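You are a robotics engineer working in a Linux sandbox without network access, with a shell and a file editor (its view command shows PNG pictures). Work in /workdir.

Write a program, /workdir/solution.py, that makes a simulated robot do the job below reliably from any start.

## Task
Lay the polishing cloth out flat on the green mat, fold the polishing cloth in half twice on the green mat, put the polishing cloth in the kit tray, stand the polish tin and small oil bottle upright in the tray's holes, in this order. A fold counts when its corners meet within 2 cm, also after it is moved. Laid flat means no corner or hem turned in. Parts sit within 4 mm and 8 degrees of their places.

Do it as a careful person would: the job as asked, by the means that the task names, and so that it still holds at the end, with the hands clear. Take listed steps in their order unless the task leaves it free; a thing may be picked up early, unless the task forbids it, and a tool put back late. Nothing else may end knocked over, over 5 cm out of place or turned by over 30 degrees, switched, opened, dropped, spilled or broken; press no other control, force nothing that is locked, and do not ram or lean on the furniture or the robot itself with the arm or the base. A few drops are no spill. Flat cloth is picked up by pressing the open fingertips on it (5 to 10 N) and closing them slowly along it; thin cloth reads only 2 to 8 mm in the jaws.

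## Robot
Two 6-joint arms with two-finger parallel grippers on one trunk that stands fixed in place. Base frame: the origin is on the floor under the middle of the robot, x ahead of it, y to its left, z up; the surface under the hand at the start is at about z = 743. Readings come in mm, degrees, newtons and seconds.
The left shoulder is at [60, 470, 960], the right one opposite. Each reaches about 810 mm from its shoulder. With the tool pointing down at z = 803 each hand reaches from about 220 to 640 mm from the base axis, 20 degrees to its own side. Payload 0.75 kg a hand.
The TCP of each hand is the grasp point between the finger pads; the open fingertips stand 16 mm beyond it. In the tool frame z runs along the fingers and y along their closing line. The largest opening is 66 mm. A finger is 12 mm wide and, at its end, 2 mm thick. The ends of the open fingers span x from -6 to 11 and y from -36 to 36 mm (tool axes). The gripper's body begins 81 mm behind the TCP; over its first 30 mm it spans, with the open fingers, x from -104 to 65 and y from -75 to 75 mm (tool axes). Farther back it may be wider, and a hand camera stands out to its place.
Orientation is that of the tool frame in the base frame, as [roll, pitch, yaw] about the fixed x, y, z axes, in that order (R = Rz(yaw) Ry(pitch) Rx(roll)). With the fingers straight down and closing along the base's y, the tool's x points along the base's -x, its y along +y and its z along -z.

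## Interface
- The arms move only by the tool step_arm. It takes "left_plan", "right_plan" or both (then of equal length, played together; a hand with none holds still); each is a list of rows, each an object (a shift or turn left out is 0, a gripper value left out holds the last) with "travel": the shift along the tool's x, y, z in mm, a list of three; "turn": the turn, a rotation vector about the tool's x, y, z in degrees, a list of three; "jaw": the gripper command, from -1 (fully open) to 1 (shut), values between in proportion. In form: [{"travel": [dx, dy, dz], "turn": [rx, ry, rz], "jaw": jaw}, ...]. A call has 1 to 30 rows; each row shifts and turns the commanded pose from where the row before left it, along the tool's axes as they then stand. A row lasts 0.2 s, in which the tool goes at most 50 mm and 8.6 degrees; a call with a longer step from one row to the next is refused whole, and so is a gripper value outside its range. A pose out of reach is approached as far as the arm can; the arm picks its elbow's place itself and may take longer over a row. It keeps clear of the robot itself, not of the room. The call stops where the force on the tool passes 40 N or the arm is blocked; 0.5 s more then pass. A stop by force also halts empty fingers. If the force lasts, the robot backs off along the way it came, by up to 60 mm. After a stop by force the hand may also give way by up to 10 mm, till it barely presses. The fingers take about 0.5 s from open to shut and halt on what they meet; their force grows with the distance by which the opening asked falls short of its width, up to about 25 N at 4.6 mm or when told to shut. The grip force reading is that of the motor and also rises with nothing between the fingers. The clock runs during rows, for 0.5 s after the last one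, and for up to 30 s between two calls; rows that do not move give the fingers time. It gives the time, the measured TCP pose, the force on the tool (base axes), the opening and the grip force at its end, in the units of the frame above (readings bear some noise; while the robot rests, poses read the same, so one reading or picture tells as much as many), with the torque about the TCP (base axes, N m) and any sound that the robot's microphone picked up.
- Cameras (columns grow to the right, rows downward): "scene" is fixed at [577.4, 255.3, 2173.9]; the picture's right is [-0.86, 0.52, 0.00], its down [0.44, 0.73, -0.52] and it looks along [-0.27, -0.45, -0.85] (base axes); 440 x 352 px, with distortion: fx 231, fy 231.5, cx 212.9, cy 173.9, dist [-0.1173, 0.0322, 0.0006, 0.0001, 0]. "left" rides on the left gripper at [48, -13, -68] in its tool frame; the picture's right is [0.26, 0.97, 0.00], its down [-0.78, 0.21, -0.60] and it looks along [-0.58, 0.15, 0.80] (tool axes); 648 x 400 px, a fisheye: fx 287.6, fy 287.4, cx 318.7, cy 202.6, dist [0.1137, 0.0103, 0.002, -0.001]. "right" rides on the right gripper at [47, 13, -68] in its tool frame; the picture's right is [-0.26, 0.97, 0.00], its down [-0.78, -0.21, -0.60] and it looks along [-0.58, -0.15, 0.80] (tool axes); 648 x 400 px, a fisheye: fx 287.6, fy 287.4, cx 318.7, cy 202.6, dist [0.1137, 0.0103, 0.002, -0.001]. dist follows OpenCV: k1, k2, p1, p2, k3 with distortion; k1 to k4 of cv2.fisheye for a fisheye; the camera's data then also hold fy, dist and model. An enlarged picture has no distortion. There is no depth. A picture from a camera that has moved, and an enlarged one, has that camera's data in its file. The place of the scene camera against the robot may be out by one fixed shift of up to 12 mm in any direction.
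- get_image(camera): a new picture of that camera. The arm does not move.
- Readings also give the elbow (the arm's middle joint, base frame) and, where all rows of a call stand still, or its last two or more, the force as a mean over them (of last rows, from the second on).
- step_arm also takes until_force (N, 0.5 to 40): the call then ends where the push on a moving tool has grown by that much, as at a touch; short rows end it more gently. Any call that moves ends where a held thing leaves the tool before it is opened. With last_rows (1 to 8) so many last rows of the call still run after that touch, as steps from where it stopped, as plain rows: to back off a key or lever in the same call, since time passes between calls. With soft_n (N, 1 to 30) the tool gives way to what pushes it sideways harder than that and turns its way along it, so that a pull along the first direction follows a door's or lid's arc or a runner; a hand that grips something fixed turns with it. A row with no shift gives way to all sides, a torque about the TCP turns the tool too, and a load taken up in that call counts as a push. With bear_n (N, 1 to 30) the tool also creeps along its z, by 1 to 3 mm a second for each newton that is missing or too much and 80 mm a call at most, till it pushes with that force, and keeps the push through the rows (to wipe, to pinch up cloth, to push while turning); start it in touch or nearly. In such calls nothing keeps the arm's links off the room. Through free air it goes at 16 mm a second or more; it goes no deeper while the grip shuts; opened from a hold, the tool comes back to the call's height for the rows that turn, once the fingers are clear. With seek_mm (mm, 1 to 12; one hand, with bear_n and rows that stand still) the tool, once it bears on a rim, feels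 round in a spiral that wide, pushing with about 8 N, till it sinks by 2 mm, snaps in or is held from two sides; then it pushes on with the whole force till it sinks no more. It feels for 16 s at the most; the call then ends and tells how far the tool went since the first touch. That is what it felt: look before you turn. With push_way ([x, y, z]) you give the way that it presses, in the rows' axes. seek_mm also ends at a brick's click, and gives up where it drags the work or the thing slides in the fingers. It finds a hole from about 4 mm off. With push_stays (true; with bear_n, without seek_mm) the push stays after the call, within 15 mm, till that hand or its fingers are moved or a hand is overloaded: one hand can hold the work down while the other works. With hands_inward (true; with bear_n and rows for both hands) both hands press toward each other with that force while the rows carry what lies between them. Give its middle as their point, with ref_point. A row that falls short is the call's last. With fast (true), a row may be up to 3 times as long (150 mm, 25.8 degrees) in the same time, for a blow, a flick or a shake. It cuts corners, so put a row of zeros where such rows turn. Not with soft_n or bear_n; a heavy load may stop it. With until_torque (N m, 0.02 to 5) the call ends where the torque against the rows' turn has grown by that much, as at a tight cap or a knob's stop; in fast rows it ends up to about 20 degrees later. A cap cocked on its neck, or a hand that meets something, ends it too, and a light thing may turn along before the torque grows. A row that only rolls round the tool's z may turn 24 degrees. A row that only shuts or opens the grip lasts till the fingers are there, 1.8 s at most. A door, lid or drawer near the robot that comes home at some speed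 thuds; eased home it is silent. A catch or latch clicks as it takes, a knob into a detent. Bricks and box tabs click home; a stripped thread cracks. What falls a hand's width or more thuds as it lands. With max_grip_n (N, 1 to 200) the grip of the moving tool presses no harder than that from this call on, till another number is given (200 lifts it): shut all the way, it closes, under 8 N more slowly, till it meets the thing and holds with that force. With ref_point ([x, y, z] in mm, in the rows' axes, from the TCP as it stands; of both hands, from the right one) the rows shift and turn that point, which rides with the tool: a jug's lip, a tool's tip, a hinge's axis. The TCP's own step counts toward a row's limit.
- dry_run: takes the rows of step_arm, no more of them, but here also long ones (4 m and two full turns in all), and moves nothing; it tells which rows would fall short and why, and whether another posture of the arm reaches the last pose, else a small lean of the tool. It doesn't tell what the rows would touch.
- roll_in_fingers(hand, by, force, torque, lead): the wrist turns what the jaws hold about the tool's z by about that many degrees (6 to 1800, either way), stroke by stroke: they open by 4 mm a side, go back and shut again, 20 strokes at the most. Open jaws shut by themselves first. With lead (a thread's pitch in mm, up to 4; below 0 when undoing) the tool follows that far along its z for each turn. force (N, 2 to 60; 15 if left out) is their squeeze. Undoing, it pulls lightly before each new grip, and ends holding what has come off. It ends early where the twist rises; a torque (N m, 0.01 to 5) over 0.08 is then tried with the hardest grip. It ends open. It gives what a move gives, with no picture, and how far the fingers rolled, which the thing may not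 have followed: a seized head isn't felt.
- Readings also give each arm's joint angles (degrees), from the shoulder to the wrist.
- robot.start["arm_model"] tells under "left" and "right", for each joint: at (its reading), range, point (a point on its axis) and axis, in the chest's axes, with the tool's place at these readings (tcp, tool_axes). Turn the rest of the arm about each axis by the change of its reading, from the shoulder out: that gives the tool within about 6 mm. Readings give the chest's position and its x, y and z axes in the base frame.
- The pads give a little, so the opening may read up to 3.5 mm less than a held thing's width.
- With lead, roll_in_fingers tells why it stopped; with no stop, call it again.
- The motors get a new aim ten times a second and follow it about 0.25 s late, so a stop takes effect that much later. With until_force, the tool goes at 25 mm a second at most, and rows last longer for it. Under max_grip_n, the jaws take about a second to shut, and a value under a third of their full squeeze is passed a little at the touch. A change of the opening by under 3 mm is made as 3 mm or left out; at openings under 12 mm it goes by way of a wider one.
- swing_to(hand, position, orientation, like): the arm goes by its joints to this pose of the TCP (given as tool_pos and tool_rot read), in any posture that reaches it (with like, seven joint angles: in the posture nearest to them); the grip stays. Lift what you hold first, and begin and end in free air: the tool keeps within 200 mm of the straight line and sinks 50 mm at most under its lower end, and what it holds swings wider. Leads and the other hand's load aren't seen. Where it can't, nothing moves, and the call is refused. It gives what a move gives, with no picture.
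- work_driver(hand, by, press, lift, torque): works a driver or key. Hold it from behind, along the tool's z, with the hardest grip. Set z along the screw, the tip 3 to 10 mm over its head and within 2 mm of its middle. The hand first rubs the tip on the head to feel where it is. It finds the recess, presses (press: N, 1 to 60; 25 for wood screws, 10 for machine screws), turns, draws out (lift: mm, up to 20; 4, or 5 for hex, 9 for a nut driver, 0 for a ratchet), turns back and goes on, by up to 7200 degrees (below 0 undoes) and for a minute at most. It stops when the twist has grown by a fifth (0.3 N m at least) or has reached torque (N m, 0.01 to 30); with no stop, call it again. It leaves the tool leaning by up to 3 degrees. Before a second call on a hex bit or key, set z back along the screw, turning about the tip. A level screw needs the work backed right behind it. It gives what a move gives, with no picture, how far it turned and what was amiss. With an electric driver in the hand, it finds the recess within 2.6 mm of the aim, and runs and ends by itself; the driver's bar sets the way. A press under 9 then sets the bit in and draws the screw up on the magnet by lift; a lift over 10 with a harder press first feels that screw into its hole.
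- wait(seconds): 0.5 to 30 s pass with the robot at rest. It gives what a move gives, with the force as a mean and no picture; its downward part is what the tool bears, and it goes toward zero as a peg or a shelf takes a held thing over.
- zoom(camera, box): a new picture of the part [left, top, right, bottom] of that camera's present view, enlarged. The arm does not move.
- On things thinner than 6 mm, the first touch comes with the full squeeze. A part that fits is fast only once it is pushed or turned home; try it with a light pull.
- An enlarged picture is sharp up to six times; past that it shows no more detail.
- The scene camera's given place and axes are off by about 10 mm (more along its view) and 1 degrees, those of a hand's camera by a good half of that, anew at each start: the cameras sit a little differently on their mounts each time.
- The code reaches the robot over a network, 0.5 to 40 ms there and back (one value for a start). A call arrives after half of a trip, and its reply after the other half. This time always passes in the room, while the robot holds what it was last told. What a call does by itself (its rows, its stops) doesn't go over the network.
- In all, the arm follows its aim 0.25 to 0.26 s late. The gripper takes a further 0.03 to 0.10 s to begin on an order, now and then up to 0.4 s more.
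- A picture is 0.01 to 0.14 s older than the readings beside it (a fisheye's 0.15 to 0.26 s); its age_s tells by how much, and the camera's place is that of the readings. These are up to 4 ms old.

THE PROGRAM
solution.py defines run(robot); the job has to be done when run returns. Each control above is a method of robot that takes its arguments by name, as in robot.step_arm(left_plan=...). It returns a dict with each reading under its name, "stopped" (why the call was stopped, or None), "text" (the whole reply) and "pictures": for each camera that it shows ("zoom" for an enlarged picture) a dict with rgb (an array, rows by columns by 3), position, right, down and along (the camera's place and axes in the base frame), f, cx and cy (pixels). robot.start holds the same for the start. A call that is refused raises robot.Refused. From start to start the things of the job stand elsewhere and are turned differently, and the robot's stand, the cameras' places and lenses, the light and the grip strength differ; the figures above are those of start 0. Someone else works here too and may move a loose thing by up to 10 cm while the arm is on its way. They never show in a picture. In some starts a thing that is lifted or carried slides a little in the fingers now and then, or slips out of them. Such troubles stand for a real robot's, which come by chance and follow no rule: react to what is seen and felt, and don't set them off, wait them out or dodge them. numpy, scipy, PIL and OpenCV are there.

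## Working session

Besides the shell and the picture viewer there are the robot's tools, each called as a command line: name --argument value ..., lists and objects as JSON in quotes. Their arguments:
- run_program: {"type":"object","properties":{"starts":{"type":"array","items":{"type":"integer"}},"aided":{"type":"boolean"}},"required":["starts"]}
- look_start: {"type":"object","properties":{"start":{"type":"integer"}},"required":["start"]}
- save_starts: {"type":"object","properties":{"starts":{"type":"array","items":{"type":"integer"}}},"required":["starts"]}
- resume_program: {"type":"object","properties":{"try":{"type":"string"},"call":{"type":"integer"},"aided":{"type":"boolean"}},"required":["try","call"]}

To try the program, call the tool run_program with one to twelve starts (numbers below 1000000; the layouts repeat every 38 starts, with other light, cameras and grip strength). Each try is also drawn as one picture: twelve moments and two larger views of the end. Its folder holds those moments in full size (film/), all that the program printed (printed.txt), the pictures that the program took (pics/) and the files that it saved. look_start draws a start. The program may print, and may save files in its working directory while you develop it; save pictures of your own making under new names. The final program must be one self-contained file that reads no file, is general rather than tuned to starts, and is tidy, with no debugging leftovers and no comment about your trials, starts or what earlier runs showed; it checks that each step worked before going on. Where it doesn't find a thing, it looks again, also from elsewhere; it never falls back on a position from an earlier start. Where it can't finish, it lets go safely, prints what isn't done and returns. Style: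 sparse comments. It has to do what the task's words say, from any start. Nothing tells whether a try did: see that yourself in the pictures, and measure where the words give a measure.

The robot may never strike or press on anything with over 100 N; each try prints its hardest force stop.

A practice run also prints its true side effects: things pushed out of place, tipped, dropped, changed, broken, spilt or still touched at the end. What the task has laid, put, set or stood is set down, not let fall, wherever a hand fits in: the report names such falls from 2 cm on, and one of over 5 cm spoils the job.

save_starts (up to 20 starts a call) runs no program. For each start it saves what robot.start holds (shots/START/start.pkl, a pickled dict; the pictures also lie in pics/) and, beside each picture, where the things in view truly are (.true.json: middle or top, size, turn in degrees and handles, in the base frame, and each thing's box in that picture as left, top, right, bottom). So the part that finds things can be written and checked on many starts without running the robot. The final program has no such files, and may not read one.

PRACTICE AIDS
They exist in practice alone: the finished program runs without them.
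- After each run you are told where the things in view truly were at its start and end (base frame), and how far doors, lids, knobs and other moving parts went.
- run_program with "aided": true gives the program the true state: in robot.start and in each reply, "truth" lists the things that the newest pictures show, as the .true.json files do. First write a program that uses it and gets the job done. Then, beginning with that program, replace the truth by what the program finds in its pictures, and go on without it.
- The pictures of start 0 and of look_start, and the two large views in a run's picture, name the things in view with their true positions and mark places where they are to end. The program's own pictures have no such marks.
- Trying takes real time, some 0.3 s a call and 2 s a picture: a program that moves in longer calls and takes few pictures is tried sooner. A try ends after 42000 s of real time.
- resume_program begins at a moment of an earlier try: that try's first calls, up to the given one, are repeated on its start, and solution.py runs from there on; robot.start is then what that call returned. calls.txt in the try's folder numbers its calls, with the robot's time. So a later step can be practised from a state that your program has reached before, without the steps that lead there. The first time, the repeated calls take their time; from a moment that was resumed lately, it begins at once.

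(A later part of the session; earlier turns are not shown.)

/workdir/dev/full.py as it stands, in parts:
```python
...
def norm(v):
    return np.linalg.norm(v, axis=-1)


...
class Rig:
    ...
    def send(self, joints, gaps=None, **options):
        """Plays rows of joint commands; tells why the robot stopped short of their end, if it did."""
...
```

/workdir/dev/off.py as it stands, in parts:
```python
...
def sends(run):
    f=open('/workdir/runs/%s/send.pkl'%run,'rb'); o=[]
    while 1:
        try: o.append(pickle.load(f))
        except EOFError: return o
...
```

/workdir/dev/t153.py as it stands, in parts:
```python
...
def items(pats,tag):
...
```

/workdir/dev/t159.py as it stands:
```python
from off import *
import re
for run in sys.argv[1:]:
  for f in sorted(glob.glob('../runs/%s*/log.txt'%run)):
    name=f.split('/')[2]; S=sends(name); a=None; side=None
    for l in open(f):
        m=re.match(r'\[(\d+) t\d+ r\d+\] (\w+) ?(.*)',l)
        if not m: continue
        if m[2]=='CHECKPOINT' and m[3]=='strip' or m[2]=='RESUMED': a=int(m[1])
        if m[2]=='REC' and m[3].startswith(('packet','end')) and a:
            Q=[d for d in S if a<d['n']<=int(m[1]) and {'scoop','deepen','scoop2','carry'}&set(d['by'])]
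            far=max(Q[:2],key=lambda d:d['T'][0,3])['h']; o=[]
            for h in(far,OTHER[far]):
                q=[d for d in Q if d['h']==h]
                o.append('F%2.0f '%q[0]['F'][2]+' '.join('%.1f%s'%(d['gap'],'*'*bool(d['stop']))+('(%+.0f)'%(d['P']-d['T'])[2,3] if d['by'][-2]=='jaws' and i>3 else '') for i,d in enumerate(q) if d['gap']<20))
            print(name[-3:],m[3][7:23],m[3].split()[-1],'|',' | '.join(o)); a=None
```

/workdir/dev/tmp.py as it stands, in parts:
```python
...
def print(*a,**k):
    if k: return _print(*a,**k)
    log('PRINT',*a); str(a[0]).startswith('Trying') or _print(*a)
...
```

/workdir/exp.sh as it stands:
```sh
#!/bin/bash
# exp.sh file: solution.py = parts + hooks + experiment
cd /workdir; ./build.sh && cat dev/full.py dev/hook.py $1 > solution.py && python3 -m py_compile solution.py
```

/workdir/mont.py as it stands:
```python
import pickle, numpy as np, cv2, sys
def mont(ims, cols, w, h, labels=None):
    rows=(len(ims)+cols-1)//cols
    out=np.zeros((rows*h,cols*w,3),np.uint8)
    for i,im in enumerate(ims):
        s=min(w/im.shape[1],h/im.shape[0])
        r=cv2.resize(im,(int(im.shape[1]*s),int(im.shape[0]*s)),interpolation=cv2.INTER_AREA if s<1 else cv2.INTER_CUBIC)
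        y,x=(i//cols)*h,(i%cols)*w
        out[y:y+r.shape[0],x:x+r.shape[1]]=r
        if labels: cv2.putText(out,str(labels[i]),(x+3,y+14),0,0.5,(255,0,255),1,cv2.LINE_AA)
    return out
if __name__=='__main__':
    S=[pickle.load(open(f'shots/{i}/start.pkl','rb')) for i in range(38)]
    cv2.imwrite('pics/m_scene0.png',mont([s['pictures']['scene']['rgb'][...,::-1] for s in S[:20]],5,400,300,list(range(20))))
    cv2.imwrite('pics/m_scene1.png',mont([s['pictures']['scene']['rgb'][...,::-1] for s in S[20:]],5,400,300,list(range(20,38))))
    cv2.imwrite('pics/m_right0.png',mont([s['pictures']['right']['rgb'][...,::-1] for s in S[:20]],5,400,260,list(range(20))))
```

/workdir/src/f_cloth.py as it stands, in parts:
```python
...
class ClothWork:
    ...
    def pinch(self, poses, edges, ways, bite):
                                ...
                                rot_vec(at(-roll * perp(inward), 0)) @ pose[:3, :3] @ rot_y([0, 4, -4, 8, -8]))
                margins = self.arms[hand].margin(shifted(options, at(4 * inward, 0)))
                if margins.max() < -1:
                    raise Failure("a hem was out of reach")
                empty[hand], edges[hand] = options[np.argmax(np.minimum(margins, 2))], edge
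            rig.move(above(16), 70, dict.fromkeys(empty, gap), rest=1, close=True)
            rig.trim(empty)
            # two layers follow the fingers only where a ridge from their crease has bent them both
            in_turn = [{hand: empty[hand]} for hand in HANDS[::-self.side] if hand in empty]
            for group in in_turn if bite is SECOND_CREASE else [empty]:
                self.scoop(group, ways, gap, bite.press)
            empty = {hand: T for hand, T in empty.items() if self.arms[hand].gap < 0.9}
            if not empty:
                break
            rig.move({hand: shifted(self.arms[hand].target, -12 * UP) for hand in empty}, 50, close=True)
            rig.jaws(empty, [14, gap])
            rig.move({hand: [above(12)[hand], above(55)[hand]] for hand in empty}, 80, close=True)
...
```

```bash
cd /workdir && grep -n "^HANDS" src/*.py; sed -i 's/HANDS\[::-self.side\]/HANDS[::self.side]/' src/f_cloth.py && ./exp.sh dev/tmp.py
```

```text
src/a_geometry.py:19:HANDS = ("left", "right")
```

run_program --starts '[110,111,112,113,114,115,116,117,118,119]' --aided true

```text
start 110: the program ran to its end; ended at 227 s after 146 calls; force stops 0; side effects: none; picture: runs/165_start110/film.png
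truly, at the start (base frame, mm): polishing cloth middle [464.0, -6.0, 762.0], its own corners [[395.0, 75.0, 744.0], [480.0, -16.0, 744.0], [601.0, -32.0, 744.0], [394.0, -17.0, 747.0]], 25% lying open; green mat top [493.0, -19.0, 743.0], turned -90.0 degrees; kit tray top [414.0, -404.0, 745.0], turned -90.0 degrees; polish tin middle [324.0, 292.0, 754.0], turned 150.0 degrees; small oil bottle middle [635.0, 269.0, 777.0], turned 18.0 degrees; kit tray middle [453.0, -404.0, 755.0], turned -90.0 degrees; four-slot shelf middle [483.0, 680.0, 746.0], turned -90.0 degrees; three-slot shelf middle [573.0, 680.0, 746.0], turned -90.0 degrees; sample fob middle [654.0, 666.0, 760.0], turned -90.0 degrees; sample fob middle [654.0, 619.0, 760.0], turned -90.0 degrees
truly, at the end (base frame, mm): polishing cloth middle [438.0, -42.0, 745.0], its own corners [[515.0, 127.0, 747.0], [524.0, -199.0, 744.0], [503.0, -210.0, 744.0], [515.0, 117.0, 744.0]], 52% lying open; green mat top [493.0, -19.0, 743.0], turned -90.0 degrees; kit tray top [414.0, -404.0, 745.0], turned -90.0 degrees; polish tin middle [324.0, 292.0, 754.0], turned 150.0 degrees; small oil bottle middle [635.0, 269.0, 777.0], turned 18.0 degrees; kit tray middle [453.0, -404.0, 755.0], turned -90.0 degrees; teal dowel middle [402.0, -749.0, 783.0], turned -90.0 degrees; teal dowel middle [440.0, -749.0, 783.0], turned -90.0 degrees
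Stopped: the polishing cloth would not stay neatly folded. Not done: fold the polishing cloth and put it in the tray; stand the polish tin in its hole; stand the small oil bottle in its hole.

start 111: the program ran to its end; ended at 349 s after 228 calls; force stops 0; side effects: none; picture: runs/165_start111/film.png
truly, at the start (base frame, mm): polishing cloth middle [444.0, -61.0, 756.0], its own corners [[364.0, 7.0, 744.0], [462.0, -56.0, 744.0], [576.0, -137.0, 744.0], [365.0, -69.0, 749.0]], 27% lying open; green mat top [443.0, -69.0, 743.0], turned -90.0 degrees; kit tray top [364.0, -454.0, 745.0], turned -90.0 degrees; polish tin middle [285.0, 259.0, 754.0], turned -84.0 degrees; small oil bottle middle [448.0, 223.0, 777.0], turned 48.0 degrees; kit tray middle [403.0, -454.0, 755.0], turned -90.0 degrees
truly, at the end (base frame, mm): polishing cloth middle [357.0, -454.0, 749.0], its own corners [[431.0, -370.0, 756.0], [434.0, -379.0, 746.0], [434.0, -372.0, 747.0], [431.0, -371.0, 748.0]], 26% lying open; green mat top [443.0, -69.0, 743.0], turned -90.0 degrees; kit tray top [364.0, -454.0, 745.0], turned -90.0 degrees; polish tin middle [285.0, 259.0, 754.0], turned -84.0 degrees; small oil bottle middle [448.0, 223.0, 777.0], turned 48.0 degrees; kit tray middle [403.0, -454.0, 755.0], turned -90.0 degrees; four-slot shelf middle [433.0, 630.0, 746.0], turned -90.0 degrees
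Stopped: the polishing cloth would not stay neatly folded. Not done: fold the polishing cloth and put it in the tray; stand the polish tin in its hole; stand the small oil bottle in its hole.

start 112: the program ran to its end; ended at 371 s after 245 calls; force stops 0; side effects: none; picture: runs/165_start112/film.png
truly, at the start (base frame, mm): polishing cloth middle [432.0, -11.0, 757.0], its own corners [[372.0, 84.0, 744.0], [427.0, -8.0, 744.0], [559.0, -87.0, 744.0], [331.0, -57.0, 744.0]], 29% lying open; green mat top [443.0, 81.0, 743.0], turned -90.0 degrees; kit tray top [364.0, -304.0, 745.0], turned -90.0 degrees; polish tin middle [431.0, 389.0, 754.0], turned -118.0 degrees; small oil bottle middle [548.0, 349.0, 777.0], turned 47.0 degrees; kit tray middle [403.0, -304.0, 755.0], turned -90.0 degrees
truly, at the end (base frame, mm): polishing cloth middle [454.0, 29.0, 748.0], its own corners [[542.0, 93.0, 744.0], [550.0, 77.0, 748.0], [563.0, 68.0, 744.0], [550.0, 79.0, 746.0]], 27% lying open; green mat top [443.0, 81.0, 743.0], turned -90.0 degrees; kit tray top [364.0, -304.0, 745.0], turned -90.0 degrees; polish tin middle [431.0, 389.0, 754.0], turned -118.0 degrees; small oil bottle middle [548.0, 349.0, 777.0], turned 47.0 degrees; kit tray middle [403.0, -304.0, 755.0], turned -90.0 degrees; teal dowel middle [352.0, -649.0, 783.0], turned -90.0 degrees; teal dowel middle [390.0, -649.0, 783.0], turned -90.0 degrees; teal dowel middle [428.0, -649.0, 783.0], turned -90.0 degrees; teal dowel middle [466.0, -649.0, 783.0], turned -90.0 degrees; dowel holder middle [428.0, -649.0, 751.0], turned -90.0 degrees; teal dowel middle [504.0, -649.0, 783.0], turned -90.0 degrees
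Stopped: the polishing cloth would not stay neatly folded. Not done: fold the polishing cloth and put it in the tray; stand the polish tin in its hole; stand the small oil bottle in its hole.

start 113: the program ran to its end; ended at 392 s after 253 calls; force stops 0; side effects: none; picture: runs/165_start113/film.png
truly, at the start (base frame, mm): polishing cloth middle [438.0, -98.0, 761.0], its own corners [[413.0, -5.0, 744.0], [465.0, -107.0, 744.0], [529.0, -173.0, 744.0], [341.0, -104.0, 744.0]], 25% lying open; green mat top [443.0, -19.0, 743.0], turned -90.0 degrees; kit tray top [364.0, -404.0, 745.0], turned -90.0 degrees; polish tin middle [418.0, 273.0, 754.0], turned -32.0 degrees; small oil bottle middle [529.0, 269.0, 777.0], turned 78.0 degrees; kit tray middle [403.0, -404.0, 755.0], turned -90.0 degrees
truly, at the end (base frame, mm): polishing cloth middle [367.0, -401.0, 749.0], its own corners [[437.0, -312.0, 749.0], [439.0, -317.0, 748.0], [445.0, -323.0, 746.0], [440.0, -322.0, 752.0]], 26% lying open; green mat top [443.0, -19.0, 743.0], turned -90.0 degrees; kit tray top [364.0, -404.0, 745.0], turned -90.0 degrees; polish tin middle [418.0, 273.0, 754.0], turned -32.0 degrees; small oil bottle middle [529.0, 269.0, 777.0], turned 78.0 degrees; kit tray middle [403.0, -404.0, 755.0], turned -90.0 degrees; four-slot shelf middle [433.0, 680.0, 746.0], turned -90.0 degrees; sample fob middle [604.0, 620.0, 760.0], turned -90.0 degrees; three-slot shelf middle [523.0, 680.0, 746.0], turned -90.0 degrees; teal dowel middle [352.0, -749.0, 783.0], turned -90.0 degrees; teal dowel middle [390.0, -749.0, 783.0], turned -90.0 degrees; teal dowel middle [428.0, -749.0, 783.0], turned -90.0 degrees; teal dowel middle [466.0, -749.0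, 783.0], turned -90.0 degrees
Stopped: the polishing cloth would not stay neatly folded. Not done: fold the polishing cloth and put it in the tray; stand the polish tin in its hole; stand the small oil bottle in its hole.

start 114: the program ran to its end; ended at 579 s after 362 calls; force stops 0; side effects: none; picture: runs/165_start114/film.png
truly, at the start (base frame, mm): polishing cloth middle [527.0, -31.0, 758.0], its own corners [[487.0, 74.0, 751.0], [524.0, -35.0, 744.0], [611.0, -105.0, 747.0], [472.0, 26.0, 749.0]], 24% lying open; green mat top [493.0, -19.0, 743.0], turned -90.0 degrees; kit tray top [414.0, -404.0, 745.0], turned -90.0 degrees; polish tin middle [313.0, 280.0, 754.0], turned -92.0 degrees; small oil bottle middle [448.0, 271.0, 777.0], turned 172.0 degrees; kit tray middle [453.0, -404.0, 755.0], turned -90.0 degrees
truly, at the end (base frame, mm): polishing cloth middle [453.0, -10.0, 746.0], its own corners [[292.0, 150.0, 752.0], [316.0, -121.0, 744.0], [595.0, -167.0, 744.0], [603.0, 134.0, 749.0]], 94% lying open; green mat top [493.0, -19.0, 743.0], turned -90.0 degrees; kit tray top [414.0, -404.0, 745.0], turned -90.0 degrees; polish tin middle [313.0, 280.0, 754.0], turned -92.0 degrees; small oil bottle middle [448.0, 271.0, 777.0], turned 172.0 degrees; kit tray middle [453.0, -404.0, 755.0], turned -90.0 degrees; teal dowel middle [402.0, -749.0, 783.0], turned -90.0 degrees; teal dowel middle [440.0, -749.0, 783.0], turned -90.0 degrees
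Stopped: enough. Not done: fold the polishing cloth and put it in the tray; stand the polish tin in its hole; stand the small oil bottle in its hole.

start 115: the program ran to its end; ended at 393 s after 252 calls; force stops 0; side effects: none; picture: runs/165_start115/film.png
truly, at the start (base frame, mm): polishing cloth middle [370.0, 15.0, 760.0], its own corners [[332.0, 121.0, 744.0], [368.0, 17.0, 744.0], [432.0, -127.0, 744.0], [307.0, 67.0, 744.0]], 27% lying open; green mat top [393.0, 81.0, 743.0], turned -90.0 degrees; kit tray top [314.0, -304.0, 745.0], turned -90.0 degrees; polish tin middle [350.0, 391.0, 754.0], turned -119.0 degrees; small oil bottle middle [595.0, 387.0, 777.0], turned -56.0 degrees; kit tray middle [353.0, -304.0, 755.0], turned -90.0 degrees
truly, at the end (base frame, mm): polishing cloth middle [321.0, -290.0, 750.0], its own corners [[252.0, -202.0, 746.0], [251.0, -222.0, 752.0], [257.0, -195.0, 757.0], [260.0, -196.0, 751.0]], 26% lying open; green mat top [393.0, 81.0, 743.0], turned -90.0 degrees; kit tray top [314.0, -304.0, 745.0], turned -90.0 degrees; polish tin middle [350.0, 391.0, 754.0], turned -119.0 degrees; small oil bottle middle [595.0, 387.0, 777.0], turned -56.0 degrees; kit tray middle [353.0, -304.0, 755.0], turned -90.0 degrees; teal dowel middle [340.0, -649.0, 783.0], turned -90.0 degrees; teal dowel middle [378.0, -649.0, 783.0], turned -90.0 degrees; teal dowel middle [302.0, -649.0, 783.0], turned -90.0 degrees; teal dowel middle [416.0, -649.0, 783.0], turned -90.0 degrees; teal dowel middle [454.0, -649.0, 783.0], turned -90.0 degrees; dowel holder middle [378.0, -649.0, 751.0], turned -90.0 degrees
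Stopped: the polishing cloth would not stay neatly folded. Not done: fold the polishing cloth and put it in the tray; stand the polish tin in its hole; stand the small oil bottle in its hole.

start 116: the program ran to its end; ended at 595 s after 372 calls; force stops 0; side effects: none; picture: runs/165_start116/film.png
truly, at the start (base frame, mm): polishing cloth middle [461.0, 38.0, 761.0], its own corners [[397.0, 115.0, 745.0], [430.0, 16.0, 744.0], [559.0, -60.0, 744.0], [391.0, 71.0, 749.0]], 19% lying open; green mat top [443.0, 31.0, 743.0], turned -90.0 degrees; kit tray top [364.0, -354.0, 745.0], turned -90.0 degrees; polish tin middle [328.0, 341.0, 754.0], turned 94.0 degrees; small oil bottle middle [399.0, 339.0, 777.0], turned 99.0 degrees; kit tray middle [403.0, -354.0, 755.0], turned -90.0 degrees
truly, at the end (base frame, mm): polishing cloth middle [398.0, 24.0, 745.0], its own corners [[260.0, -151.0, 757.0], [233.0, 144.0, 753.0], [542.0, 199.0, 744.0], [551.0, -92.0, 744.0]], 96% lying open; green mat top [443.0, 31.0, 743.0], turned -90.0 degrees; kit tray top [364.0, -354.0, 745.0], turned -90.0 degrees; polish tin middle [328.0, 341.0, 754.0], turned 94.0 degrees; small oil bottle middle [399.0, 339.0, 777.0], turned 99.0 degrees; kit tray middle [403.0, -354.0, 755.0], turned -90.0 degrees; teal dowel middle [352.0, -699.0, 783.0], turned -90.0 degrees; teal dowel middle [390.0, -699.0, 783.0], turned -90.0 degrees; teal dowel middle [428.0, -699.0, 783.0], turned -90.0 degrees; teal dowel middle [466.0, -699.0, 783.0], turned -90.0 degrees; dowel holder middle [428.0, -699.0, 751.0], turned -90.0 degrees; teal dowel middle [504.0, -699.0, 783.0], turned -90.0 degrees; four-slot shelf middle [433.0, 730.0, 746.0], turned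 -90.0 degrees
Stopped: enough. Not done: fold the polishing cloth and put it in the tray; stand the polish tin in its hole; stand the small oil bottle in its hole.

start 117: the program ran to its end; ended at 371 s after 251 calls; force stops 0; side effects: none; picture: runs/165_start117/film.png
truly, at the start (base frame, mm): polishing cloth middle [380.0, 110.0, 761.0], its own corners [[317.0, 189.0, 744.0], [388.0, 115.0, 744.0], [488.0, 10.0, 744.0], [319.0, 130.0, 748.0]], 21% lying open; green mat top [443.0, 131.0, 743.0], turned -90.0 degrees; kit tray top [364.0, -254.0, 745.0], turned -90.0 degrees; polish tin middle [497.0, 422.0, 754.0], turned 90.0 degrees; small oil bottle middle [262.0, 423.0, 777.0], turned -114.0 degrees; kit tray middle [403.0, -254.0, 755.0], turned -90.0 degrees
truly, at the end (base frame, mm): polishing cloth middle [427.0, 58.0, 746.0], its own corners [[486.0, 228.0, 748.0], [510.0, -95.0, 749.0], [511.0, -100.0, 748.0], [486.0, 225.0, 744.0]], 50% lying open; green mat top [443.0, 131.0, 743.0], turned -90.0 degrees; kit tray top [364.0, -254.0, 745.0], turned -90.0 degrees; polish tin middle [497.0, 422.0, 754.0], turned 90.0 degrees; small oil bottle middle [262.0, 423.0, 777.0], turned -114.0 degrees; kit tray middle [403.0, -254.0, 755.0], turned -90.0 degrees; teal dowel middle [352.0, -599.0, 783.0], turned -90.0 degrees; teal dowel middle [390.0, -599.0, 783.0], turned -90.0 degrees; teal dowel middle [428.0, -599.0, 783.0], turned -90.0 degrees; teal dowel middle [466.0, -599.0, 783.0], turned -90.0 degrees; dowel holder middle [428.0, -599.0, 751.0], turned -90.0 degrees; teal dowel middle [504.0, -599.0, 783.0], turned -90.0 degrees
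Stopped: the polishing cloth would not stay neatly folded. Not done: fold the polishing cloth and put it in the tray; stand the polish tin in its hole; stand the small oil bottle in its hole.

start 118: the program ran to its end; ended at 406 s after 289 calls; force stops 0; side effects: none; picture: runs/165_start118/film.png
truly, at the start (base frame, mm): polishing cloth middle [576.0, -12.0, 758.0], its own corners [[541.0, 92.0, 748.0], [565.0, -12.0, 744.0], [678.0, -125.0, 745.0], [504.0, 33.0, 744.0]], 26% lying open; green mat top [493.0, -19.0, 743.0], turned -90.0 degrees; kit tray top [414.0, -404.0, 745.0], turned -90.0 degrees; polish tin middle [419.0, 273.0, 754.0], turned 114.0 degrees; small oil bottle middle [293.0, 301.0, 777.0], turned 128.0 degrees; kit tray middle [453.0, -404.0, 755.0], turned -90.0 degrees
truly, at the end (base frame, mm): polishing cloth middle [414.0, -28.0, 746.0], its own corners [[498.0, 129.0, 745.0], [499.0, 123.0, 748.0], [473.0, -198.0, 748.0], [472.0, -194.0, 745.0]], 48% lying open; green mat top [493.0, -19.0, 743.0], turned -90.0 degrees; kit tray top [414.0, -404.0, 745.0], turned -90.0 degrees; polish tin middle [419.0, 273.0, 754.0], turned 114.0 degrees; small oil bottle middle [293.0, 301.0, 777.0], turned 128.0 degrees; kit tray middle [453.0, -404.0, 755.0], turned -90.0 degrees; four-slot shelf middle [483.0, 680.0, 746.0], turned -90.0 degrees; teal dowel middle [402.0, -749.0, 783.0], turned -90.0 degrees; teal dowel middle [440.0, -749.0, 783.0], turned -90.0 degrees
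Stopped: the polishing cloth would not stay neatly folded. Not done: fold the polishing cloth and put it in the tray; stand the polish tin in its hole; stand the small oil bottle in its hole.

start 119: the program ran to its end; ended at 383 s after 247 calls; force stops 0; side effects: none; picture: runs/165_start119/film.png
truly, at the start (base frame, mm): polishing cloth middle [582.0, -43.0, 759.0], its own corners [[525.0, 72.0, 744.0], [584.0, -44.0, 744.0], [669.0, -143.0, 744.0], [479.0, -66.0, 744.0]], 30% lying open; green mat top [493.0, -19.0, 743.0], turned -90.0 degrees; kit tray top [414.0, -404.0, 745.0], turned -90.0 degrees; polish tin middle [427.0, 292.0, 754.0], turned 145.0 degrees; small oil bottle middle [528.0, 276.0, 777.0], turned 164.0 degrees
truly, at the end (base frame, mm): polishing cloth middle [446.0, 11.0, 749.0], its own corners [[555.0, -34.0, 750.0], [548.0, -39.0, 744.0], [486.0, 16.0, 744.0], [550.0, 65.0, 748.0]], 30% lying open; green mat top [493.0, -19.0, 743.0], turned -90.0 degrees; kit tray top [414.0, -404.0, 745.0], turned -90.0 degrees; polish tin middle [427.0, 292.0, 754.0], turned 145.0 degrees; small oil bottle middle [528.0, 276.0, 777.0], turned 164.0 degrees; kit tray middle [453.0, -404.0, 755.0], turned -90.0 degrees; teal dowel middle [402.0, -749.0, 783.0], turned -90.0 degrees; teal dowel middle [440.0, -749.0, 783.0], turned -90.0 degrees
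Stopped: the polishing cloth would not stay neatly folded. Not done: fold the polishing cloth and put it in the tray; stand the polish tin in its hole; stand the small oil bottle in its hole.
```

```bash
cd /workdir/dev; python3 t157.py 165 | cut -c1-260; python3 t159.py 165 | cut -c1-150
```

```text
165_110 g20 flat@120 n1 u0.59 S23 (1.50 V25)@145 <Stopped: the polishing clo@145> END@146 t227 r479
165_111 g20 flat@120 n1 u0.55 S6 (0.58 V7)@145 P[-8 1 5 3|0 1 -1 0|3 12]M16 (0.90 V15)@188 T[-6 1 2 3|2 2 -2 -2|5 13]M14 (1.57 V27)@227 <Stopped: the polishing clo@227> END@228 t349 r817
165_112 g20 flat@182 n2 u0.47 S5 (0.74 V13)@207 P[-13 -1 15 0|10 -1 -7 -3|1 5]M33 (1.94 V33)@244 <Stopped: the polishing clo@244> END@245 t371 r931
165_113 g35 flat@154 n2 u0.49 S5 (0.79 V11)@179 P[-7 0 7 -1|3 -2 -2 1|4 6]M15 (0.79 V12)@218 T[-4 2 6 -4|5 -1 -3 0|6 9]M14 (1.03 V17)@252 <Stopped: the polishing clo@252> END@253 t392 r956
165_114 g35 <the cloth slipped, or an a@85> <Stopped: enough. Not done:@361> END@362 t579 r1448
165_115 g35 flat@165 n1 u0.47 S4 (0.54 V7)@190 P[-3 2 5 -3|3 -5 -1 3|4 6]M10 (0.75 V12)@228 T[2 8 9 -18|3 -5 -2 4|14 9]M28 <the cloth did not come to @251> <Stopped: the polishing clo@251> END@252 t392 r912
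165_116 g35 <the cloth slipped, or an a@98> <the cloth slipped, or an a@299> <Stopped: enough. Not done:@371> END@372 t595 r1497
165_117 g35 flat@157 n1 u0.56 S6 (0.75 V7)@182 <the fingers did not take t@245> <Stopped: the polishing clo@250> END@251 t371 r917
165_118 g35 flat@201 n3 u0.53 S7 (0.86 V13)@226 <the fingers did not take t@283> <Stopped: the polishing clo@288> END@289 t406 r1026
165_119 g20 flat@183 n2 u0.62 S3 (0.56 V9)@208 P[-2 -41 36 7|43 -30 -54 41|5 7]M104 (4.48 V8)@246 <Stopped: the polishing clo@246> END@247 t383 r904
111  -8   1   5   3  M16 | F 3 2.7 2.7 2.7 5.1(-0) 5.1 5.1 4.9 4.6* 4.6 | F 4 4.1 4.1 4.1 5.1(-2) 5.1 5.1 5.1 5.1* 5.1
112 -13  -1  15   0  M33 | F 5 3.2 3.2 3.2 4.9*(+1) 4.9 4.9 4.9 4.0 | F 3 4.2 3.2 3.2 4.8*(+6) 4.8 4.8 4.8 4.8
113  -7   0   7  -1  M15 | F 6 2.5 2.5 2.5 4.1(+1) 4.1 4.1 4.0 4.7 | F 6 4.5 2.7 2.7 5.2(-1) 5.2 5.2 5.2 5.6
115  -3   2   5  -3  M10 | F 5 3.0 2.9 2.9 4.3(-1) 4.3 4.3 4.3 4.6 | F 8 3.6 3.4 3.4 4.8(-3) 4.8 4.8 4.6 4.3
119  -2 -41  36   7  M104 | F 6 4.3 4.3 4.3 5.1(+1) 5.1 5.1 4.7 5.1 | F 6 2.3* 2.3 2.3 4.7(-3) 4.7 4.7 4.7 4.7
```

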